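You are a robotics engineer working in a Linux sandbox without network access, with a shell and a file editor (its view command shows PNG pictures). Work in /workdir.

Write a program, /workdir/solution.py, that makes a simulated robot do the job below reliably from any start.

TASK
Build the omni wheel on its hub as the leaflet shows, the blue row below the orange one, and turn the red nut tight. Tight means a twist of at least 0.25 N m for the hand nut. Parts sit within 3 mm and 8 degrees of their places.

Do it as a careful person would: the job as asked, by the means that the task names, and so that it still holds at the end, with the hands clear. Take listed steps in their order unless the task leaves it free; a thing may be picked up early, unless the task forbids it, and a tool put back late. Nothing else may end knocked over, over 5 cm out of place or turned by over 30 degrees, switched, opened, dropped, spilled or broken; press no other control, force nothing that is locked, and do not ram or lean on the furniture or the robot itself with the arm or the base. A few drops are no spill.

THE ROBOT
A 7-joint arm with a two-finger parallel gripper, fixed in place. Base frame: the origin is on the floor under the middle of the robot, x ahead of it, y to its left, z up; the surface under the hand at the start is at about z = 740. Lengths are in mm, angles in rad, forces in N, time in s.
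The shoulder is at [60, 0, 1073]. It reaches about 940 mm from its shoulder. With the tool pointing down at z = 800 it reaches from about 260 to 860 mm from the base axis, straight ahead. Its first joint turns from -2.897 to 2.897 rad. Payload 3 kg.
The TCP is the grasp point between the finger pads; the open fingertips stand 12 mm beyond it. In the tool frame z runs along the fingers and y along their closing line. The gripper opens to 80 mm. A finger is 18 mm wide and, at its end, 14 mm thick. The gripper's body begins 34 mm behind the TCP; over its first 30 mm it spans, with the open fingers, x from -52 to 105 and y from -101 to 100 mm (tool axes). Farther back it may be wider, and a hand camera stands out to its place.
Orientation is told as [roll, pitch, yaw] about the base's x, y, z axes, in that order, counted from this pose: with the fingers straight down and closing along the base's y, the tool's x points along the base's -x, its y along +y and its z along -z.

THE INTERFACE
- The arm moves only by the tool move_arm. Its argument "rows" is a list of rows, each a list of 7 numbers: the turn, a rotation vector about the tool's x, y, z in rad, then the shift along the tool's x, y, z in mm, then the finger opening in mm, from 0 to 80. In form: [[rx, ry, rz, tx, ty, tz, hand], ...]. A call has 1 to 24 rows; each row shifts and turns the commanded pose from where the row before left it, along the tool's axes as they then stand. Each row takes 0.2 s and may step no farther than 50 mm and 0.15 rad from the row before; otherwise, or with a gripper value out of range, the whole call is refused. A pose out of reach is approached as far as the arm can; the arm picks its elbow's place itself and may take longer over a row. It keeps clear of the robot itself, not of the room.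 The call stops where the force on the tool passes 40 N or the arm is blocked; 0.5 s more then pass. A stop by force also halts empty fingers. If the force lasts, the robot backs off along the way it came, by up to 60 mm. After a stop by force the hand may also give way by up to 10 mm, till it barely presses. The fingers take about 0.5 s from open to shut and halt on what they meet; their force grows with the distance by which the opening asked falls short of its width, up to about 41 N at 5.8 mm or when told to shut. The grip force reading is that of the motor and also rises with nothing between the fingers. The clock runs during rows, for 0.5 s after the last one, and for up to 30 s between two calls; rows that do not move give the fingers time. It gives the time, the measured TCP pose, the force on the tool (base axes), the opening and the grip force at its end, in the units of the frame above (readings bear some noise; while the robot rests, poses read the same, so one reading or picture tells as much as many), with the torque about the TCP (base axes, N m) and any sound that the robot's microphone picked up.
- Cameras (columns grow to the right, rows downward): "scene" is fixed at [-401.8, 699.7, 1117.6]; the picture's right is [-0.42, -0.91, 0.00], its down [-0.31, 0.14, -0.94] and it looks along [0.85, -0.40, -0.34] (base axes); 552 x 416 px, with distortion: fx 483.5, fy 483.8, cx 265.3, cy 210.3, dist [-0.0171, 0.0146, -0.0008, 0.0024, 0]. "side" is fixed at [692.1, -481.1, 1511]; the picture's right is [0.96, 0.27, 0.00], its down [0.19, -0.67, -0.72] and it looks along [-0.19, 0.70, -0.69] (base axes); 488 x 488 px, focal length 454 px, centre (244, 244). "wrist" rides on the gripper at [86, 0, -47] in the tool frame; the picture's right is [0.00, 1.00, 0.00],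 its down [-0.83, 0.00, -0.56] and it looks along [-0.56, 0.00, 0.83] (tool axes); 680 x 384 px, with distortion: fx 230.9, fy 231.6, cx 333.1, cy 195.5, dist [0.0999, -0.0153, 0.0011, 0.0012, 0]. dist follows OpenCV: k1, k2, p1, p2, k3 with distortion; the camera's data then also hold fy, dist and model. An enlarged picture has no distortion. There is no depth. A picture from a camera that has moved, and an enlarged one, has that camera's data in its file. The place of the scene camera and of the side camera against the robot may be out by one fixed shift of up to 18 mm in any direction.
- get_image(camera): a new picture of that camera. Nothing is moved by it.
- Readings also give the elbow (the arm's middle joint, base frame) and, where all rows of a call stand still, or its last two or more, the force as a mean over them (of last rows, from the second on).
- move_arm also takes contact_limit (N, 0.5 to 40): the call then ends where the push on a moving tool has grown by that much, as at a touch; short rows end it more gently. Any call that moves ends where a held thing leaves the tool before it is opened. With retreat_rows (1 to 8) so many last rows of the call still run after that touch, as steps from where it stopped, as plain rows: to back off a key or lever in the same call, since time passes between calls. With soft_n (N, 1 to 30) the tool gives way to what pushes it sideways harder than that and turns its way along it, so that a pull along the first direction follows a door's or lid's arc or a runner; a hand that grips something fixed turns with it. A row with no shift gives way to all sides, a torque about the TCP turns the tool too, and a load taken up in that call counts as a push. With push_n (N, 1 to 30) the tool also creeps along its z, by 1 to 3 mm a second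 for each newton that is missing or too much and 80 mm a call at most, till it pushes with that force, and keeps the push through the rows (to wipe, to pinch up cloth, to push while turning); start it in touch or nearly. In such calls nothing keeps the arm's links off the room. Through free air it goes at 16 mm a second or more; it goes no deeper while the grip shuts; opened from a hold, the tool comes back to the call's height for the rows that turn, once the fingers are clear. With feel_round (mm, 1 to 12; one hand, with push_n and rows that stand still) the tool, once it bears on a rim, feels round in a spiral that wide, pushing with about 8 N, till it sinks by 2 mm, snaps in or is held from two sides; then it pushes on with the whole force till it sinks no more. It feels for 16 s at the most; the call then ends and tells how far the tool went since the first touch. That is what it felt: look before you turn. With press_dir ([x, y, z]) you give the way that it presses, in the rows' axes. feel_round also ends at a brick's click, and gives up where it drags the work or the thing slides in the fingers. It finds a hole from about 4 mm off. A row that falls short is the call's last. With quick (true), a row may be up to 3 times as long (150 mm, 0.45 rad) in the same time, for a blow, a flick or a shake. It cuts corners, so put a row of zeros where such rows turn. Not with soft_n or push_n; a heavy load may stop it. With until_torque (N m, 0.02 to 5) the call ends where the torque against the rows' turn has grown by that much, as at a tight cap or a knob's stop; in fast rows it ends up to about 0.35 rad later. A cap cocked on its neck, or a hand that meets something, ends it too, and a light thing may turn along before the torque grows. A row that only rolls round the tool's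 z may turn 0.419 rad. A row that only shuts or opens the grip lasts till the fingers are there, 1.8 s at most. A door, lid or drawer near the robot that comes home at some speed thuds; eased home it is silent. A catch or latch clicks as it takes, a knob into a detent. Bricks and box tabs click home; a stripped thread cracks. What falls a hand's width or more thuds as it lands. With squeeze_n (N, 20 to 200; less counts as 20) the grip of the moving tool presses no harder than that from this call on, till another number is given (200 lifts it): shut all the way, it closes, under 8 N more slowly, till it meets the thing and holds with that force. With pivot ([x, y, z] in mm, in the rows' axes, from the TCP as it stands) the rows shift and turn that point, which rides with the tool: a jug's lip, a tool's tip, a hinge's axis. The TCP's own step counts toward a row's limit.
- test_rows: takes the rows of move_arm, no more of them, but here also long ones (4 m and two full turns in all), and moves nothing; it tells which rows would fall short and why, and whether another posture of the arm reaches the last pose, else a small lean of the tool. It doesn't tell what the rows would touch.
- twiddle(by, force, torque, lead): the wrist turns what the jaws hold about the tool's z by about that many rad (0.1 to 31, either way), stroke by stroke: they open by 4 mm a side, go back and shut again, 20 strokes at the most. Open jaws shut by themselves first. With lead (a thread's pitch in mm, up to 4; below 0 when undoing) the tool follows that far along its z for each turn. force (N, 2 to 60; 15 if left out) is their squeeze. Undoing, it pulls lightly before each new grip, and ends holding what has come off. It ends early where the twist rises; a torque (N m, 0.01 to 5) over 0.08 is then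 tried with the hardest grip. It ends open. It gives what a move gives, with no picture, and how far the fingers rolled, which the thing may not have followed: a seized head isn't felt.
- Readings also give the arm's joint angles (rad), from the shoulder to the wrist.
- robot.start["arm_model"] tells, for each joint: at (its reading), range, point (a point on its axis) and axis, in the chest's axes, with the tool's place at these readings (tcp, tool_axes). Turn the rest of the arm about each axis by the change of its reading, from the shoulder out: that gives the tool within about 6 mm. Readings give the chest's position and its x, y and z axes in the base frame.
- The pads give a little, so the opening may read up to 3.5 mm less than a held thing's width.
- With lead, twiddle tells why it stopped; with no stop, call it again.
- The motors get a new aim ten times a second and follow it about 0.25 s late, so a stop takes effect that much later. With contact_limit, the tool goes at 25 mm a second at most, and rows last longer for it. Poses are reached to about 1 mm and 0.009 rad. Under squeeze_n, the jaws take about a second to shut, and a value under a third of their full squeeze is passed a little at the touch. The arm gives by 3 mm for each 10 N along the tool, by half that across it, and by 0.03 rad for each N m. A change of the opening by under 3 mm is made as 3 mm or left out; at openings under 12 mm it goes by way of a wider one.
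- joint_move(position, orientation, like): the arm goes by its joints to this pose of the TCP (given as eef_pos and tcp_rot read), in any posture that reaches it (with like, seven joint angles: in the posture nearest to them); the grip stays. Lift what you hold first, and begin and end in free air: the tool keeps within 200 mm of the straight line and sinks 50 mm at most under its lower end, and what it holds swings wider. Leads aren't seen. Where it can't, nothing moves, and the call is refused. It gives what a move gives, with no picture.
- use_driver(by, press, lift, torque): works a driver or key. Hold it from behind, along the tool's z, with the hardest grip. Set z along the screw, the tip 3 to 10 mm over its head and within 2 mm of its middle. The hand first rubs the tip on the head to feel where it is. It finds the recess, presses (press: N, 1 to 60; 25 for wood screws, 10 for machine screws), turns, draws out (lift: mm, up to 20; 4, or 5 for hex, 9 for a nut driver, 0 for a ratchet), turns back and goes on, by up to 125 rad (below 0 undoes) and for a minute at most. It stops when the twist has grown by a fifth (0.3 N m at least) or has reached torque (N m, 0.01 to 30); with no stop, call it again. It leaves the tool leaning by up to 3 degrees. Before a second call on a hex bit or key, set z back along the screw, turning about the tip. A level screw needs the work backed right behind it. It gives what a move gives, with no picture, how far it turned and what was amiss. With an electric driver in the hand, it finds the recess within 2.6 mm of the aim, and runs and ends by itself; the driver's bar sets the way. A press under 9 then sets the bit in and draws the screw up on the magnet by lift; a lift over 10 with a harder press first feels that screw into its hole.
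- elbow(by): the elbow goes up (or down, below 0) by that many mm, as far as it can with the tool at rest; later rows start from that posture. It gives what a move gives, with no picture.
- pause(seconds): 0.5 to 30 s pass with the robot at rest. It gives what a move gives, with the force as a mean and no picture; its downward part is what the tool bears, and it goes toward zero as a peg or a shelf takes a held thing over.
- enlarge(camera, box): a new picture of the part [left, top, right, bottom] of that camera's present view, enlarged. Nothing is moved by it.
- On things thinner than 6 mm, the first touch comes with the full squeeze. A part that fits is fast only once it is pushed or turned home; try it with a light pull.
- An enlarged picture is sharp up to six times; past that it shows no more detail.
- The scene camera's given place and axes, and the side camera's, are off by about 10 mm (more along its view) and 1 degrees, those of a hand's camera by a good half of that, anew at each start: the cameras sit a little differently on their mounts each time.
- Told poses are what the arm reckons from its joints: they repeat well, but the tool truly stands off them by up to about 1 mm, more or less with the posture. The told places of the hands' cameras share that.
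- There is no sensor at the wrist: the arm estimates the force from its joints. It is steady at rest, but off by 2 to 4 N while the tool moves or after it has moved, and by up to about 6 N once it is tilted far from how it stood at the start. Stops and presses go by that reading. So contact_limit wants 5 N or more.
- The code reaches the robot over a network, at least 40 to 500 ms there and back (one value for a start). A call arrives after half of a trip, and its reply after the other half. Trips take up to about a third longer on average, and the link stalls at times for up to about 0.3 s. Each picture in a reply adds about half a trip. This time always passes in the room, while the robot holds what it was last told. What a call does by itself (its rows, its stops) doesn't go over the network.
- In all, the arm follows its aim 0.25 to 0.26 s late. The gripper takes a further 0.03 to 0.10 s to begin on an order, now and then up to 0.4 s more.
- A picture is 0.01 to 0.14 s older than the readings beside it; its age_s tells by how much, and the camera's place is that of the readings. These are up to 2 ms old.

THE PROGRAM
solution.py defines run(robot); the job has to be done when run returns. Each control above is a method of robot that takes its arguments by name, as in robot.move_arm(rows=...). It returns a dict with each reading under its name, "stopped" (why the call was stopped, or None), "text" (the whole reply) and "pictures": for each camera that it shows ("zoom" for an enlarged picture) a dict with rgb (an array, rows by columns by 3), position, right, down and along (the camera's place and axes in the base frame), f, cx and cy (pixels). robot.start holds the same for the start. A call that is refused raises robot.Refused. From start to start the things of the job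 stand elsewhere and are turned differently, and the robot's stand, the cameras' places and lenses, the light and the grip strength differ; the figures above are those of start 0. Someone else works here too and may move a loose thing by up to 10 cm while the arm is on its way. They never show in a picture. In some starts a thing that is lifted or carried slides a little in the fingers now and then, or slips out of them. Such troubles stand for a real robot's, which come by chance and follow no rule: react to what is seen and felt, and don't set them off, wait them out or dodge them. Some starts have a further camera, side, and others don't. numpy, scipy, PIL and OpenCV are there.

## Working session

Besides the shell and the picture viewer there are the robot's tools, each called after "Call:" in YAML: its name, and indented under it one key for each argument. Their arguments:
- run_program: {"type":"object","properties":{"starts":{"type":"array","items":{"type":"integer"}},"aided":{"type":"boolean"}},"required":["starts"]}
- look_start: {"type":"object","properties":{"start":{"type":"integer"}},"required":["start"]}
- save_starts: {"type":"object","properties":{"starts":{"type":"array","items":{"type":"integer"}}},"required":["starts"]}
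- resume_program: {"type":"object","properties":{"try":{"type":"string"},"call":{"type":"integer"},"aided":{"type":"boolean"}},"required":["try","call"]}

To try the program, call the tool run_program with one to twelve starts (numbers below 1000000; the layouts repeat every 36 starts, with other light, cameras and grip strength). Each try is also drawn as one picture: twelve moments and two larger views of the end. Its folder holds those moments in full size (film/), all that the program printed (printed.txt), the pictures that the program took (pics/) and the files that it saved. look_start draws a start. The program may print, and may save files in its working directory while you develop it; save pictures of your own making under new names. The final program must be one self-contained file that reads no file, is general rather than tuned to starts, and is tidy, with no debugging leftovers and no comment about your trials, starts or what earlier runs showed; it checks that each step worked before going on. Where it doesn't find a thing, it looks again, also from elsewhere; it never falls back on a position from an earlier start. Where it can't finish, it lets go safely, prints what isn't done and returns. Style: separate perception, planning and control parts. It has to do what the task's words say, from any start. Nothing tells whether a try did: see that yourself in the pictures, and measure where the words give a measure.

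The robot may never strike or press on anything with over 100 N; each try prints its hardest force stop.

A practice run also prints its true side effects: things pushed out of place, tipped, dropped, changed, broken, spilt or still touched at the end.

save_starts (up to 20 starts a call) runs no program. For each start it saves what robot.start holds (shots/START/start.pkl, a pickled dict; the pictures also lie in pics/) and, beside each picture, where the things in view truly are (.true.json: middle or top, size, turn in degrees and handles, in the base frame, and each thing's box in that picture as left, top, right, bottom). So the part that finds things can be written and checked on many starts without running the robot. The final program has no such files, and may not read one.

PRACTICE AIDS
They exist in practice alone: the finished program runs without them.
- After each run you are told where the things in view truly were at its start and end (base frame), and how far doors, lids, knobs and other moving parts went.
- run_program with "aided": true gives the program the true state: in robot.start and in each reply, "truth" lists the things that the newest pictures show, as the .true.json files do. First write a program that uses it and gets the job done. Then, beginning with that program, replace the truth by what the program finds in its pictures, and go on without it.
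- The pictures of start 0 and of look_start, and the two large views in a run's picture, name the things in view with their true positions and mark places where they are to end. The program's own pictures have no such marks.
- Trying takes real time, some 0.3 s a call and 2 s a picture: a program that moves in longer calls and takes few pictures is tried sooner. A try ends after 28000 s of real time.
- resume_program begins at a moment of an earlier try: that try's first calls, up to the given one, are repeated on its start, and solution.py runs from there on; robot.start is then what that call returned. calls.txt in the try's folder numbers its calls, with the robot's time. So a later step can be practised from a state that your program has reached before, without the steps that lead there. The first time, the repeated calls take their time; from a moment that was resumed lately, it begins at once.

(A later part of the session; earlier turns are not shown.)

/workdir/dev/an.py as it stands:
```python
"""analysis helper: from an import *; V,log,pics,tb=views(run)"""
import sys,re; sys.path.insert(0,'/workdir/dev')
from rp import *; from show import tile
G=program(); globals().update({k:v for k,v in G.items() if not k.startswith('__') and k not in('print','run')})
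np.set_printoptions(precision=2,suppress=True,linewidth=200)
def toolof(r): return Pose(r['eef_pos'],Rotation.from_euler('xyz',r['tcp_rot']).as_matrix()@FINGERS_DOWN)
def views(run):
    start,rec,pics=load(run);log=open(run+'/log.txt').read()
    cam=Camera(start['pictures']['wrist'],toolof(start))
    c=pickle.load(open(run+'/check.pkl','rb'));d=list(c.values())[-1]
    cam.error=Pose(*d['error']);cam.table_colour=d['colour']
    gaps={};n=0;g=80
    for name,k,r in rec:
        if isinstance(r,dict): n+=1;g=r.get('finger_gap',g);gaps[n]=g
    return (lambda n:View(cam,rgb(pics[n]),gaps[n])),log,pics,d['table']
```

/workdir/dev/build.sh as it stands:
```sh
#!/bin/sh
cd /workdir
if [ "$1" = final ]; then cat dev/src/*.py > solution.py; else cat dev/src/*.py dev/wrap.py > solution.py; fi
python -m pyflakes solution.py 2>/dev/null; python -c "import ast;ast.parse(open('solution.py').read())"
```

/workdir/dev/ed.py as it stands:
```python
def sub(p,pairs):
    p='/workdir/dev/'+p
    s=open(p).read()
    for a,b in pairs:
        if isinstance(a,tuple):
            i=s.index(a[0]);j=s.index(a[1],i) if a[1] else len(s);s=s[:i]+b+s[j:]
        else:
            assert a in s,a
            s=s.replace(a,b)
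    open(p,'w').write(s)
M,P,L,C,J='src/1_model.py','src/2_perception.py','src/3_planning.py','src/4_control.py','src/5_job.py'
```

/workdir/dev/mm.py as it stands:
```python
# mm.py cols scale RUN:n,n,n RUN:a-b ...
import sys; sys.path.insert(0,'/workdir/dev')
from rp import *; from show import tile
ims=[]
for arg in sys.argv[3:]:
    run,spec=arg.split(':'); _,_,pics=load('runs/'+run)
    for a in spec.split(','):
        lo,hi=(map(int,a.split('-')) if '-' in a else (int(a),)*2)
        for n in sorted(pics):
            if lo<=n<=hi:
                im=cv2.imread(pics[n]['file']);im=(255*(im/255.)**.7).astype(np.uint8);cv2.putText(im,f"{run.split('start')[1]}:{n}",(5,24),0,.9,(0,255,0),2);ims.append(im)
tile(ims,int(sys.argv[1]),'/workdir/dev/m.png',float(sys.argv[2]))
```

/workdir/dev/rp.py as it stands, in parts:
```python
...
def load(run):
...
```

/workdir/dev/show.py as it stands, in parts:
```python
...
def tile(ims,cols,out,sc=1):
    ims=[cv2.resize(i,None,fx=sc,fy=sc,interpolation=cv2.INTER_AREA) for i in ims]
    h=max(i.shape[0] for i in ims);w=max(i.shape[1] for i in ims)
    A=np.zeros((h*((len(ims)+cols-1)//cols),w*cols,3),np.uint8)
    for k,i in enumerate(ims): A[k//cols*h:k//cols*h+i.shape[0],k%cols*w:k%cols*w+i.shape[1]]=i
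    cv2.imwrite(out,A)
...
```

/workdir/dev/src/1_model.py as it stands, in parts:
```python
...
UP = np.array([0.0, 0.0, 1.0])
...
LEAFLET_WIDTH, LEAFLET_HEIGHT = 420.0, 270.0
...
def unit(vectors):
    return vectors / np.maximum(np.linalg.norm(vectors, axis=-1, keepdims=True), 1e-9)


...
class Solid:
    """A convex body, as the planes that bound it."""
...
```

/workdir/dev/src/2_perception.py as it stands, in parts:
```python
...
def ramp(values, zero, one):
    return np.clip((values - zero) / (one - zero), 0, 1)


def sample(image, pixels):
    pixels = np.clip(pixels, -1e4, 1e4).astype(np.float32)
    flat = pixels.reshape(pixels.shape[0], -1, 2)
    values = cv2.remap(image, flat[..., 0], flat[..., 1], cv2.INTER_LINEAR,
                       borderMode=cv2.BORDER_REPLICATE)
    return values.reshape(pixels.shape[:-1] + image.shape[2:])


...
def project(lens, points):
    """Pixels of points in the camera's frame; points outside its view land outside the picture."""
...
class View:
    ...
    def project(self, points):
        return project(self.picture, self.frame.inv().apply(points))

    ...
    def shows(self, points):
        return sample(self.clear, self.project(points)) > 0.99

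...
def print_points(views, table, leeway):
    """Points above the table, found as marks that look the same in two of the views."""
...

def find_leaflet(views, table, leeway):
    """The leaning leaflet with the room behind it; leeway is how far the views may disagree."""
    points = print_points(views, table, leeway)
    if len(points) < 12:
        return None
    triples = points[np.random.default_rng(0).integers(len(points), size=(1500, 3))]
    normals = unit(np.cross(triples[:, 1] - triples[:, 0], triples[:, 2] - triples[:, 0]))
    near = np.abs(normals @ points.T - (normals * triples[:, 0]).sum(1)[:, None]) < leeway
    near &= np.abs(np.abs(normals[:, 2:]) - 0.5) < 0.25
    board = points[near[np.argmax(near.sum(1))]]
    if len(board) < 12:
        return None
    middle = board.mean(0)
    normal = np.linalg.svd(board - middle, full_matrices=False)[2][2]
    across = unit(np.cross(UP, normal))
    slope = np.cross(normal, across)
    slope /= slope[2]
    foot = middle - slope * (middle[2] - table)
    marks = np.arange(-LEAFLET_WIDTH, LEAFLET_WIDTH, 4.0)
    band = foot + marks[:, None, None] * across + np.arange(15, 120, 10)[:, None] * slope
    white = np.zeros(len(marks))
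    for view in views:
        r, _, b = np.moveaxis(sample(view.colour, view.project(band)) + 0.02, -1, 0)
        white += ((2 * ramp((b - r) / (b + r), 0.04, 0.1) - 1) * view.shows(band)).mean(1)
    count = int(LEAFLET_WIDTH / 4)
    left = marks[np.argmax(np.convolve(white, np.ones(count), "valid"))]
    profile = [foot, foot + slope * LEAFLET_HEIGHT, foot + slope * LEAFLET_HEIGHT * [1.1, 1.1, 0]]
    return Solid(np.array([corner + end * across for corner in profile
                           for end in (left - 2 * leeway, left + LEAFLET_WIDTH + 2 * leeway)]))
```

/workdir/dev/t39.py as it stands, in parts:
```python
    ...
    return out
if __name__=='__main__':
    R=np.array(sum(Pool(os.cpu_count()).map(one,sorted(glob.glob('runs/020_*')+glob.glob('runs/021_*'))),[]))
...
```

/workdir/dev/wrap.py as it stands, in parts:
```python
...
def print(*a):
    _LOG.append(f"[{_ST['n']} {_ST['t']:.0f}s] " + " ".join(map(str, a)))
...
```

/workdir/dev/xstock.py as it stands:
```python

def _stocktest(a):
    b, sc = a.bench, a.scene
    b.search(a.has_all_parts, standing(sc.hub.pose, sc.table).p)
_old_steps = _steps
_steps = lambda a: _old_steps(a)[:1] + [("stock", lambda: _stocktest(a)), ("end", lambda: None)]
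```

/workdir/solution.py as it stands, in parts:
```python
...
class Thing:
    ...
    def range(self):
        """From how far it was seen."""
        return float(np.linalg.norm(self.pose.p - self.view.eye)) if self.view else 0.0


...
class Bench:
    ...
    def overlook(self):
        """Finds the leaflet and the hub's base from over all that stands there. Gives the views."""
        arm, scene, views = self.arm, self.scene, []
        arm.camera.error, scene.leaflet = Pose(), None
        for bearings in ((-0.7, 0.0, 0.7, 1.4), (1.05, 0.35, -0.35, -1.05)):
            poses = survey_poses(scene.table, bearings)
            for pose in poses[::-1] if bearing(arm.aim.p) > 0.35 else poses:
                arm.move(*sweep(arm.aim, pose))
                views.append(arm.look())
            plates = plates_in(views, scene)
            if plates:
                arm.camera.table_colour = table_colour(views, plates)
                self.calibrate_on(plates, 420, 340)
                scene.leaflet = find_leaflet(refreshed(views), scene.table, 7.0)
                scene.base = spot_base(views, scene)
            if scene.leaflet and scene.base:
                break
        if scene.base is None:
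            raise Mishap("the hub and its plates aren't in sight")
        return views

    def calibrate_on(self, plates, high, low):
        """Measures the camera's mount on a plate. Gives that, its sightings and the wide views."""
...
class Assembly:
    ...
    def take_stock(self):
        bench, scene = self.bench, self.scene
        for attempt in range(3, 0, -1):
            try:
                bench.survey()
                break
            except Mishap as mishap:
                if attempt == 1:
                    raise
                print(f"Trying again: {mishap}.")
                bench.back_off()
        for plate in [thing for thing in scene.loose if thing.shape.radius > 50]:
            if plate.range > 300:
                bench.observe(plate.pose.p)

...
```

```bash
cd /workdir; cat > dev/stock.py <<'E'
import sys,glob,json,pickle,re,numpy as np
np.set_printoptions(precision=0,suppress=True,linewidth=200)
for run in sorted(glob.glob(f'runs/{sys.argv[1]}_start*'),key=lambda r:int(r.split('start')[1])):
    s=int(run.split('start')[1]);T={}
    for f in glob.glob(f'shots/{s%36}/pics/*.true.json'):
        for t in json.load(open(f))['things']: T[tuple(t.get('centre',t.get('top',[0,0,0])))]=t['name']
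    log=open(run+'/log.txt').read()
    C=pickle.load(open(run+'/check.pkl','rb'))
    if not C: print(s,'FAILED');continue
    d=[c for c in C.values() if c['step']<=2][-1]
    left=dict(T);ph=[];worst=0
    for n,p,R,q in d['loose']:
        if n=='nut': continue
        kind='roller' if n=='roller' else 'carrier' if 'Carrier' in n else 'cover'
        c=[(np.linalg.norm(np.array(k[:2])-p[:2]),k) for k,v in left.items() if kind in v]
        if c and min(c)[0]<12: worst=max(worst,min(c)[0]);left.pop(min(c)[1])
        else: ph.append((n,p.round(),round(q,2)))
    L=[np.array(m.split(),float) for m in re.findall(r'leaflet \[([-\d. ]+)\]',log)]
    mid=lambda l:np.r_[(l[:2]+l[3:5])/2,np.degrees(np.arctan2(*(l[:2]-l[3:5])[::-1]))%180,np.linalg.norm(l[6:8]-l[:2])]
    cal=re.findall(r'err \[([-\d. ]+)\] \[([-\d. ]+)\] res ([\d.]+)',log)
    print(s,f'worst {worst:.1f} nuts',sum(t[0]=='nut' for t in d['loose']),'missed',[(v,k) for k,v in left.items()],'phantom',ph,'leaf',mid(L[-1]),'rough-fine',mid(L[-2])-mid(L[-1]),'err',np.array(cal[-1][0].split(),float),np.array(cal[-1][1].split(),float),'res',[c[2] for c in cal],'try',log.count('Trying'))
E
python dev/stock.py 024; cat runs/024_start133/log.txt | cut -c1-200
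```

```text
83 worst 2.9 nuts 1 missed [] phantom [] leaf [840. -22.  95. 162.] rough-fine [  1. -11.   0.  -6.] err [-2.  6. 20.] [-7. -2. -6.] res ['0.1', '0.2', '0.2'] try 0
104 worst 3.5 nuts 1 missed [] phantom [] leaf [662. 449. 137. 155.] rough-fine [-3.  0. -1.  1.] err [  0.   2. -13.] [ 1.  2. -4.] res ['0.3', '0.3', '0.3'] try 0
107 worst 2.9 nuts 1 missed [] phantom [] leaf [492. 529. 133. 153.] rough-fine [ 4. -3.  1. -6.] err [ -3.  -5. -15.] [-0. -4. -0.] res ['0.3', '0.3', '0.3'] try 0
110 worst 2.4 nuts 1 missed [] phantom [] leaf [584. 537. 132. 151.] rough-fine [-2. -4.  1.  4.] err [-0.  0. -1.] [-7.  3. -1.] res ['0.2', '0.1', '0.1'] try 0
113 worst 4.6 nuts 1 missed [] phantom [] leaf [575. 424. 129. 172.] rough-fine [  6.   0.   0. -12.] err [-2. -6. 10.] [-3.  6. -5.] res ['0.3', '0.3', '0.3'] try 0
119 worst 4.2 nuts 1 missed [] phantom [] leaf [844. -26.  96. 149.] rough-fine [-6. -1. -0. 12.] err [-0. -4.  2.] [ 0. -6. -3.] res ['0.3', '0.2', '0.2'] try 0
124 worst 3.6 nuts 1 missed [] phantom [] leaf [659. -65.  88. 157.] rough-fine [-4.  1.  0.  6.] err [-3.  2.  2.] [-1. -4. -4.] res ['0.2', '0.5', '0.5'] try 0
127 worst 5.9 nuts 1 missed [] phantom [] leaf [506. 498. 134. 161.] rough-fine [-4. -5.  1.  4.] err [-2. -0. -6.] [  2.   0. -15.] res ['0.5', '0.8', '0.9'] try 0
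130 worst 3.6 nuts 1 missed [] phantom [] leaf [551. 574. 132. 155.] rough-fine [ 1. -1.  0. -2.] err [-4.  2.  2.] [-6. -3. -4.] res ['0.3', '0.4', '0.5'] try 0
133 worst 6.2 nuts 1 missed [('slotted carrier', (528.0, 138.0, 747.0))] phantom [('blueCarrier', array([576., 193., 741.]), 0.96)] leaf [ 883. -144.   94.  154.] rough-fine [-2.  2.  0.  0.] err [-5. -5. -1.] [-4.  2.  4.] res ['0.3', '0.3', '0.3', '0.3'] try 1
136 worst 2.6 nuts 1 missed [] phantom [] leaf [576. 463. 135. 154.] rough-fine [-1. -2.  0.  1.] err [-6.  1. -9.] [4. 4. 5.] res ['0.4', '0.2', '0.3'] try 0
141 worst 3.2 nuts 1 missed [] phantom [] leaf [485. 623. 129. 149.] rough-fine [-3. -8. -1. 23.] err [ 4. -2. 10.] [-7. 10. 10.] res ['0.3', '0.4', '0.4'] try 0
[0 0s] STEP 0 finding the parts cpu 0
[26 31s] calib 4 blueCarrier [527.4 138.6 740. ] yaw 37.5 tilt 0.0 q 0.00 err [-4.7 -5.2 -0.2] [-4.3  1.5  4.4] res 0.3 colour [195. 197. 172.]
[26 31s] leaflet [ 889.2 -220.2  740.   854.7  226.4  740.  1037.5 -208.7 1010. ]
[42 54s] Trying again: the camera couldn't be calibrated.
[69 89s] calib 4 blueCarrier [574.5 192.  740. ] yaw 40.4 tilt 0.0 q 0.00 err [-5.3 -5.1 -0.2] [-3.9  3.5  2.7] res 0.3 colour [196. 196. 175.]
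[69 89s] leaflet [ 896.9 -366.   740.   865.6   80.9  740.  1050.3 -355.3 1010. ]
[85 112s] calib 4 blueCarrier [574.8 191.8 740. ] yaw 40.3 tilt 0.1 q 0.00 err [-4.8 -5.1 -0.3] [-3.9  2.1  3.6] res 0.3 colour [196. 196. 175.]
[88 120s] press True [575.7 192.4 766.4] [-1.1, 0.1, 10.1]
[89 121s] calib 4 blueCarrier [574.8 191.8 740.8] yaw 40.3 tilt 0.1 q 0.00 err [-4.8 -4.7 -1. ] [-3.9  2.1  3.6] res 0.3 colour [196. 196. 175.]
[89 121s] leaflet [ 897.2 -361.9  740.8  869.1   73.2  740.8 1050.6 -352.  1010.8]
[89 121s] rack [ 640.3 -308.1  740.8] yaw -1.4 tilt 0.0 q 0.73
[93 130s] hub [674.6 -39.6 774.7] yaw 30.7 tilt 0.0 q 0.94 | base [674.4 -41.7 740.8] yaw 0.0 tilt 0.0 q 0.95
[96 133s] hub [674.4 -39.5 774.7] yaw 30.4 tilt 0.0 q 0.92 | base [674.4 -41.7 740.8] yaw 0.0 tilt 0.0 q 0.95
[105 148s] STEP 1 stock cpu 35
[105 148s] STEP 2 end cpu 35
[105 148s] The wheel is built and its nut is tight.
[105 148s] cpu 34
```

```bash
cd /workdir; python dev/mm.py 2 1 024_start133:2-8,46-52; python - <<'E'
import json,glob
for f in sorted(glob.glob('/workdir/shots/25/pics/*.true.json')):
    d=json.load(open(f));print(f,d.keys(),set(t['name'] for t in d['things']))
E
```

```text
/workdir/shots/25/pics/000_scene.true.json dict_keys(['time_s', 'things']) {'slotted carrier', 'wheel roller', 'plain cover'}
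/workdir/shots/25/pics/000_side.true.json dict_keys(['time_s', 'things']) {'slotted carrier', 'wheel roller', 'plain cover'}
/workdir/shots/25/pics/000_wrist.true.json dict_keys(['time_s', 'things']) {'slotted carrier', 'wheel roller', 'plain cover'}
```

View /workdir/dev/m.png

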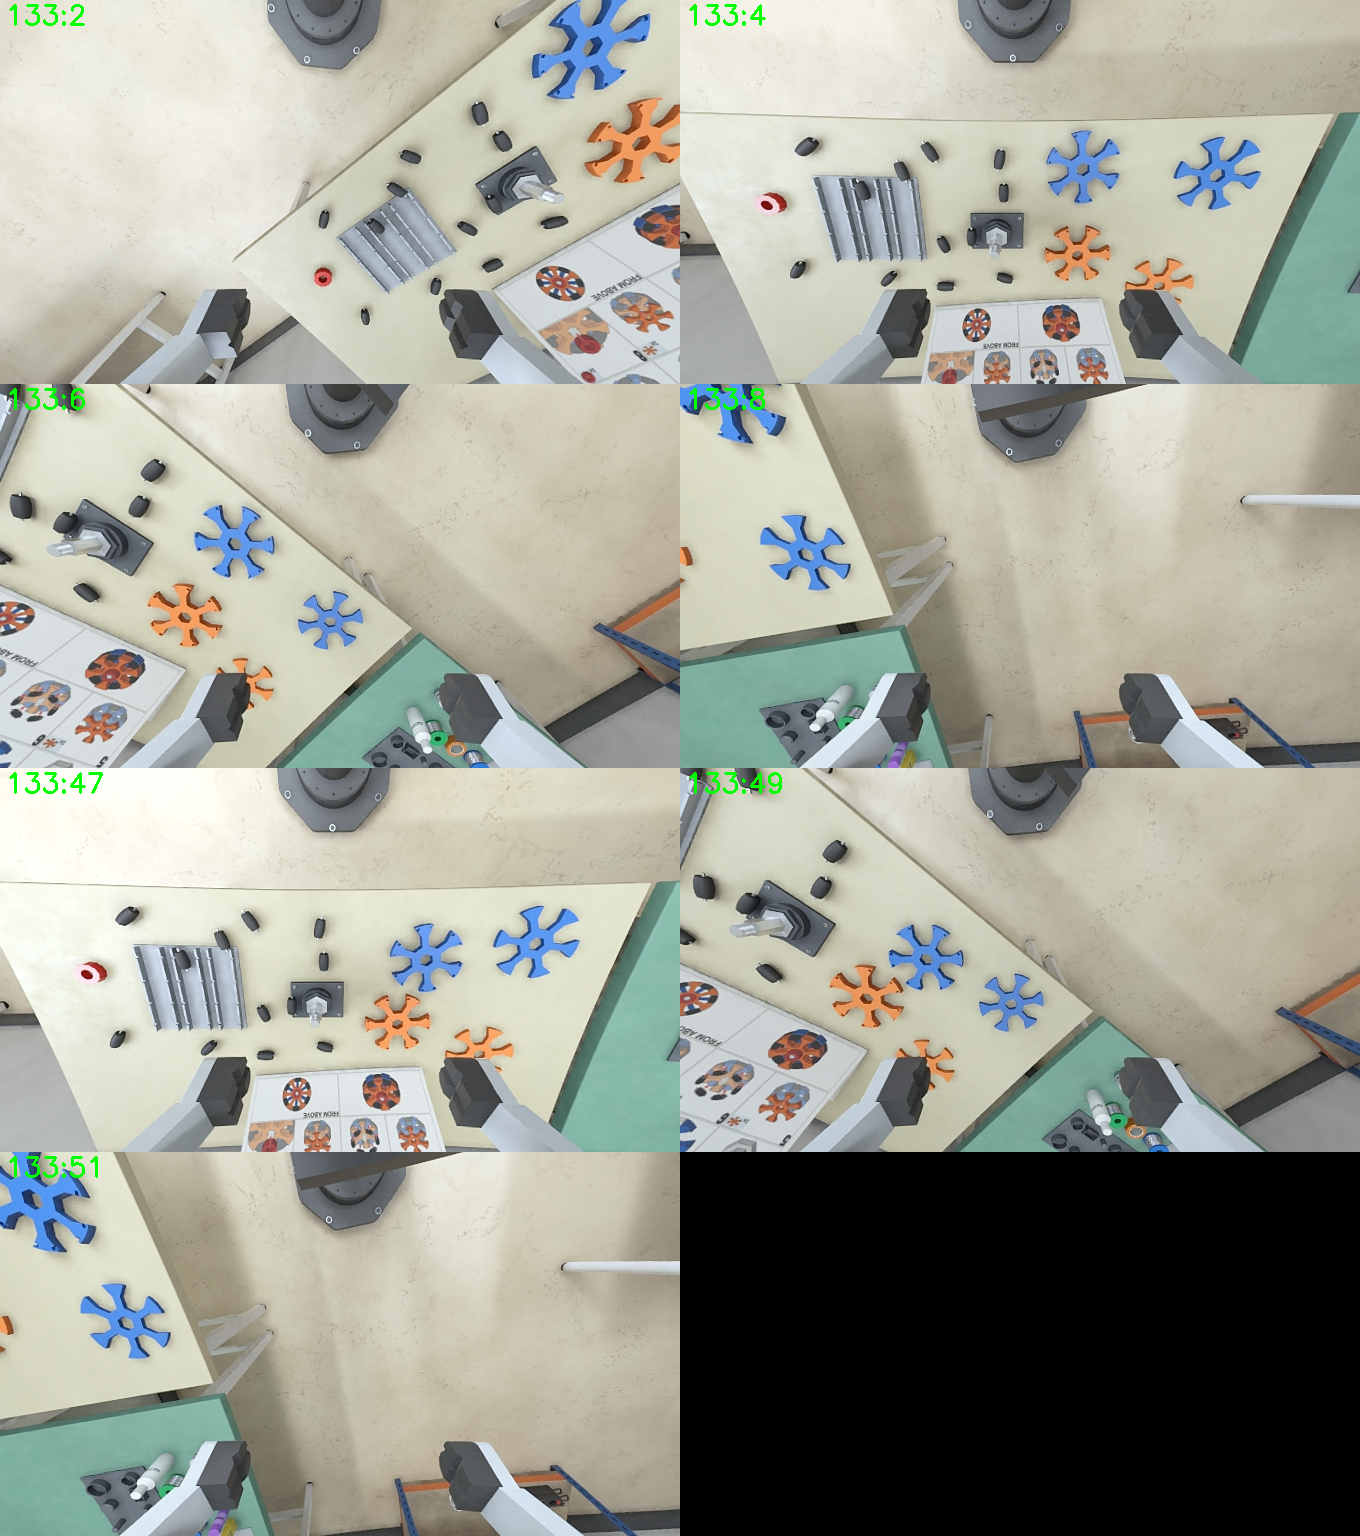

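```bash
cd /workdir; cat > dev/t43.py <<'E'
from an import *
import sys
def board_of(views,table,leeway):
    points = print_points(views, table, leeway)
    triples = points[np.random.default_rng(0).integers(len(points), size=(1500, 3))]
    normals = unit(np.cross(triples[:, 1] - triples[:, 0], triples[:, 2] - triples[:, 0]))
    near = np.abs(normals @ points.T - (normals * triples[:, 0]).sum(1)[:, None]) < leeway
    near &= np.abs(np.abs(normals[:, 2:]) - 0.5) < 0.25
    board = points[near[np.argmax(near.sum(1))]]
    middle = board.mean(0)
    normal = np.linalg.svd(board - middle, full_matrices=False)[2][2]
    across = unit(np.cross(UP, normal)); slope = np.cross(normal, across); slope /= slope[2]
    foot = middle - slope * (middle[2] - table)
    return board,foot,across,slope
def survey_views(run):
    V,log,pics,tb=views(run)
    n=[int(m) for m in re.findall(r'\[(\d+) \d+s\] leaflet',log)][-2]
    wide=[k for k in sorted(pics) if 'dist' in pics[k] and k<n][-8:-4]
    return [V(k) for k in wide],tb
if __name__=='__main__':
  rows=[]
  for run in sorted(glob.glob('runs/024_start*')):
    vs,tb=survey_views(run)
    board,foot,across,slope=board_of(vs,tb,4.)
    marks=np.arange(-420,420,2.);band=foot+marks[None,:,None]*across+np.arange(280,-20,-2.)[:,None,None]*slope
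    acc=np.zeros(band.shape);w=np.zeros(band.shape[:2])
    for v in vs:
        s=v.shows(band)*1.;acc+=sample(v.colour,v.project(band))*s[...,None];w+=s
    c=acc/np.maximum(w,1)[...,None];im=np.clip(c*160,0,255).astype(np.uint8)[...,::-1].copy()
    t=(c[...,2]-c[...,0])/(c[...,2]+c[...,0]+.04);im2=cv2.cvtColor(np.clip(t*800+60,0,255).astype(np.uint8),cv2.COLOR_GRAY2BGR)
    for p in board: cv2.circle(im2,(int(((p-foot)@across+420)/2),int((280-(p[2]-tb))/2)),1,(0,0,255),-1)
    a=(board-foot)@across
    print(run,len(board),a.min().round(),a.max().round(),vs[0].camera.table_colour,np.median(t[70:135,150:270]).round(3),slope.round(2))
    cv2.putText(im,run[-3:],(3,15),0,.5,(0,255,0),1);rows+=[im,im2]
  tile(rows,4,'dev/m.png',1)
E
python dev/t43.py
```

```text
runs/024_start104 34 -145.0 157.0 [156. 145. 114.] 0.115 [0.39 0.42 1.  ]
runs/024_start107 38 -171.0 147.0 [176. 157. 121.] 0.108 [0.4  0.39 1.  ]
runs/024_start110 45 -170.0 143.0 [193. 174. 142.] 0.111 [0.42 0.39 1.  ]
runs/024_start113 19 -216.0 143.0 [157. 146. 114.] 0.108 [0.4  0.31 1.  ]
runs/024_start119 41 -127.0 136.0 [171. 160. 126.] 0.114 [0.57 0.06 1.  ]
runs/024_start124 26 -163.0 111.0 [196. 193. 169.] 0.066 [ 0.58 -0.01  1.  ]
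runs/024_start127 25 -108.0 167.0 [165. 149. 123.] 0.106 [0.45 0.41 1.  ]
runs/024_start130 28 -156.0 124.0 [175. 168. 140.] 0.115 [0.41 0.37 1.  ]
runs/024_start133 46 -195.0 165.0 [196. 196. 175.] 0.08 [0.57 0.04 1.  ]
runs/024_start136 45 -140.0 157.0 [180. 172. 144.] 0.115 [0.4 0.4 1. ]
runs/024_start141 17 -85.0 258.0 [167.5 160.  130. ] 0.109 [0.4  0.32 1.  ]
runs/024_start83 22 -179.0 105.0 [149. 134. 100.] 0.114 [0.56 0.06 1.  ]
```

View /workdir/dev/m.png

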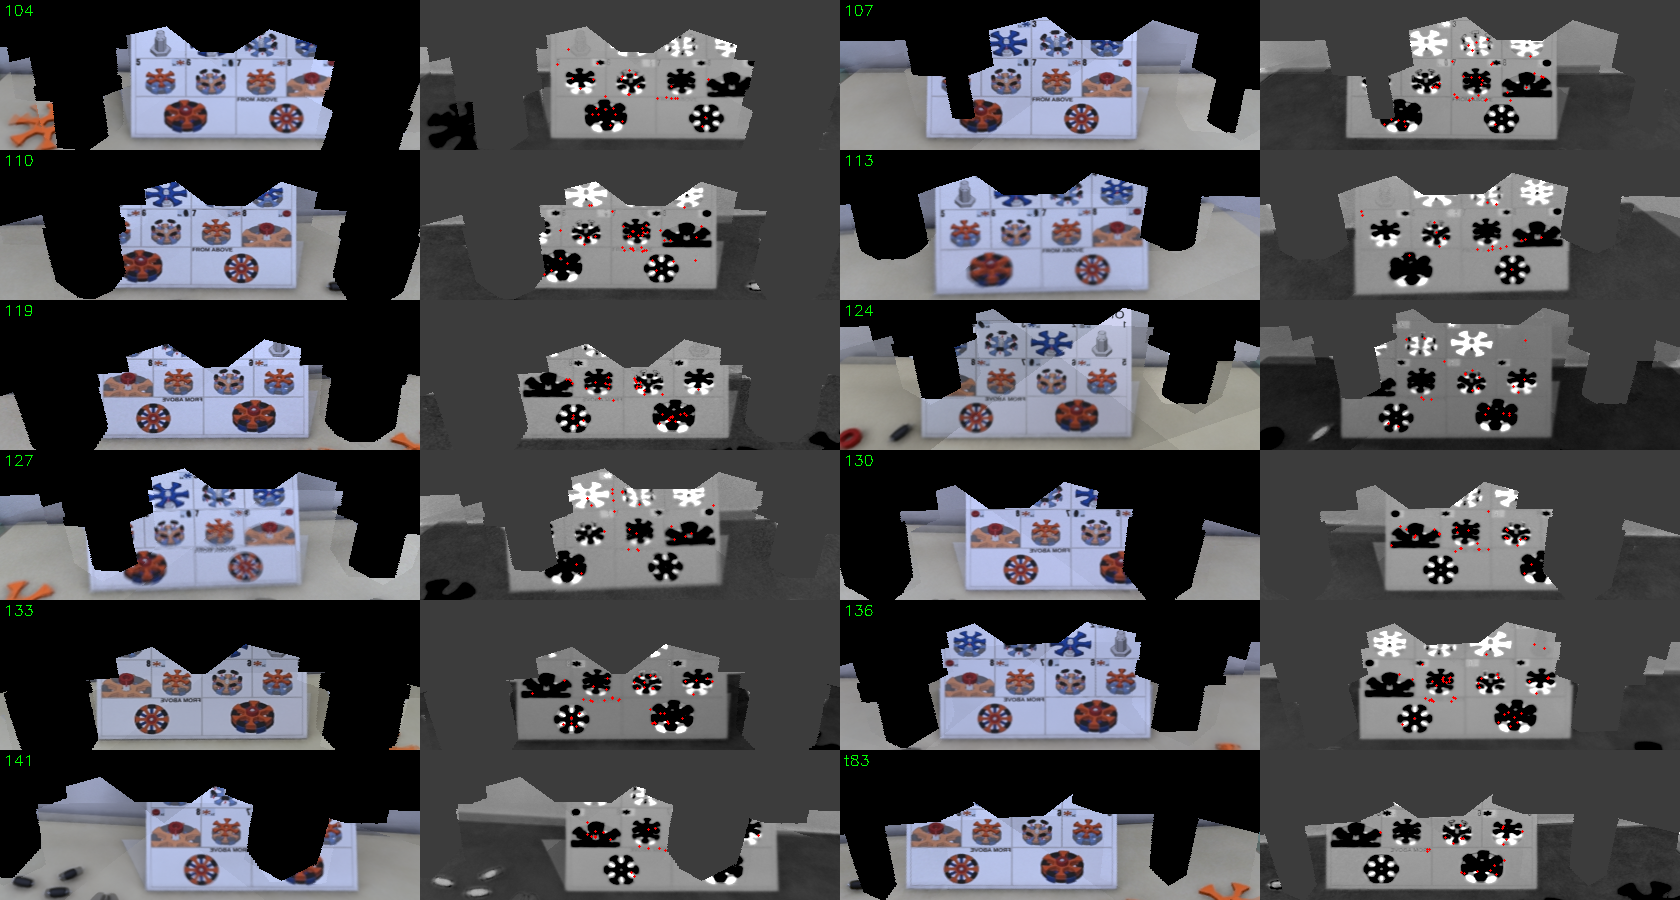

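```bash
cd /workdir; cat > dev/e51.py <<'E'
import sys; sys.path.insert(0,'/workdir/dev')
from ed import *
sub(P,[(("def find_leaflet(",None),
'''def leaflet_edge(views, foot, across, slope, printed):
    """How far across from foot the leaflet begins. printed: how far across marks were found."""
    marks = np.arange(-LEAFLET_WIDTH, LEAFLET_WIDTH, 4.0)
    band = foot + marks[:, None, None] * across + np.arange(10, 100, 6)[:, None] * slope
    r, _, b = np.moveaxis([sample(view.colour, view.project(band)) + 0.02 for view in views], -1, 0)
    tint, shown = (b - r) / (b + r), np.array([view.shows(band) for view in views])
    first, last = np.percentile(printed, [5, 95])
    inner = tint[shown & ((marks > first) & (marks < last))[:, None]]
    paper = max(0.03, np.percentile(inner, 60)) if len(inner) else 0.1   # it is bluer than the table
    board = np.where(tint < -0.15, 1, 2 * ramp(tint, 0.25 * paper, 0.75 * paper) - 1) * shown
    scores = np.convolve(board.mean((0, 2)), np.ones(int(LEAFLET_WIDTH / 4)), "valid")
    lefts = marks[:len(scores)]
    left_out = np.maximum(lefts - first, 0) + np.maximum(last - lefts - LEAFLET_WIDTH, 0)
    return lefts[np.argmax(scores - left_out)]


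def find_leaflet(views, table, leeway):
    """The leaning leaflet with the room behind it; leeway is how far the views may disagree."""
    points = print_points(views, table, leeway)
    if len(points) < 12:
        return None
    triples = points[np.random.default_rng(0).integers(len(points), size=(1500, 3))]
    normals = unit(np.cross(triples[:, 1] - triples[:, 0], triples[:, 2] - triples[:, 0]))
    near = np.abs(normals @ points.T - (normals * triples[:, 0]).sum(1)[:, None]) < leeway
    near &= np.abs(np.abs(normals[:, 2:]) - 0.5) < 0.25
    board = points[near[np.argmax(near.sum(1))]]
    if len(board) < 12:
        return None
    middle = board.mean(0)
    normal = np.linalg.svd(board - middle, full_matrices=False)[2][2]
    across = unit(np.cross(UP, normal))
    slope = np.cross(normal, across)
    slope /= slope[2]
    foot = middle - slope * (middle[2] - table)
    left = leaflet_edge(views, foot, across, slope, (board - foot) @ across)
    profile = [foot, foot + slope * LEAFLET_HEIGHT, foot + slope * LEAFLET_HEIGHT * [1.1, 1.1, 0]]
    return Solid(np.array([corner + end * across for corner in profile
                           for end in (left - 2 * leeway, left + LEAFLET_WIDTH + 2 * leeway)]))
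''')])
E
python dev/e51.py; cat > dev/t44.py <<'E'
from an import *
from t43 import board_of
def mid(s):
    if s is None: return None
    c=s.corners;m=(c[0]+c[1])/2;a=unit(c[1]-c[0]);return np.r_[m[:2],np.degrees(np.arctan2(a[1],a[0]))%180,np.linalg.norm((c[2]-c[0])[:2])].round()
for run in sorted(glob.glob(f'runs/{sys.argv[1]}_start*')):
    V,log,pics,tb=views(run)
    ns=[int(m) for m in re.findall(r'\[(\d+) \d+s\] leaflet',log)]
    wide=[k for k in sorted(pics) if 'dist' in pics[k] and k<ns[-1]][-10:]
    vs=[V(k) for k in wide];hub=np.array(re.findall(r'hub \[([-\d. ]+)\]',log)[-1].split(),float)
    out=[]
    for sel in (vs[:4],vs[:8],vs[:4]+vs[8:],vs):
        l=find_leaflet(sel,tb,4.);out+=[len(board_of(sel,tb,4.)[0]),mid(l)]
    c=l.corners;a=unit(c[1]-c[0]);m=(c[0]+c[1])/2
    print(run[-4:],*out,'off hub',((m-hub)@a).round(),np.linalg.norm(np.cross((m-hub)*[1,1,0],a)).round())
E
python dev/t44.py 024
```

```text
t104 34 [659. 451. 137. 155.] 189 [659. 451. 137. 157.] 64 [661. 449. 137. 155.] 244 [660. 450. 137. 155.] off hub 14.0 210.0
t107 38 [495. 526. 134. 151.] 223 [493. 526. 133. 156.] 180 [492. 529. 133. 153.] 437 [492. 527. 133. 155.] off hub -71.0 193.0
t110 45 [583. 534. 133. 157.] 244 [582. 536. 133. 157.] 150 [584. 537. 132. 151.] 441 [582. 537. 133. 156.] off hub 35.0 168.0
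t113 19 [584. 436. 128. 137.] 185 [578. 426. 130. 160.] 52 [575. 423. 129. 172.] 217 [579. 427. 129. 154.] off hub -1.0 186.0
t119 41 [840. -26.  96. 155.] 154 [844. -28.  96. 153.] 136 [844. -26.  96. 149.] 420 [843. -29.  96. 152.] off hub -13.0 218.0
t124 26 [659. -57.  89. 158.] 306 [660. -53.  88. 155.] 92 [659. -61.  88. 157.] 412 [660. -60.  88. 155.] off hub 14.0 185.0
t127 25 [502. 500. 132. 166.] 222 [494. 502. 135. 160.] 90 [503. 501. 134. 161.] 277 [500. 501. 135. 153.] off hub 89.0 184.0
t130 28 [554. 574. 132. 149.] 168 [552. 572. 132. 157.] 114 [551. 574. 132. 155.] 312 [550. 574. 132. 157.] off hub 18.0 220.0
t133 46 [871.   7.  94. 153.] 405 [873.   6.  93. 155.] 201 [873.   7.  94. 154.] 693 [873.   8.  94. 155.] off hub 35.0 201.0
t136 45 [577. 461. 135. 154.] 206 [575. 462. 134. 156.] 118 [576. 463. 135. 153.] 327 [574. 463. 134. 156.] off hub -86.0 209.0
t141 17 [491. 623. 129. 137.] 170 [486. 618. 128. 152.] 50 [485. 623. 129. 149.] 225 [485. 619. 129. 153.] off hub 107.0 195.0
rt83 22 [845. -22.  96. 152.] 84 [841. -23.  95. 154.] 77 [840. -22.  95. 162.] 257 [841. -27.  95. 157.] off hub 7.0 217.0
```

```bash
cd /workdir; cat > dev/e52.py <<'E'
import sys; sys.path.insert(0,'/workdir/dev')
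from ed import *
sub(J,[("                self.calibrate_on(plates, 420, 340)\n","                views += self.calibrate_on(plates, 420, 340)[2]\n"),
("for attempt in range(3, 0, -1):","for attempt in range(4, 0, -1):")])
E
python dev/e52.py; sh dev/build.sh; cat dev/xstock.py >> solution.py
```

```text
(no output)
```

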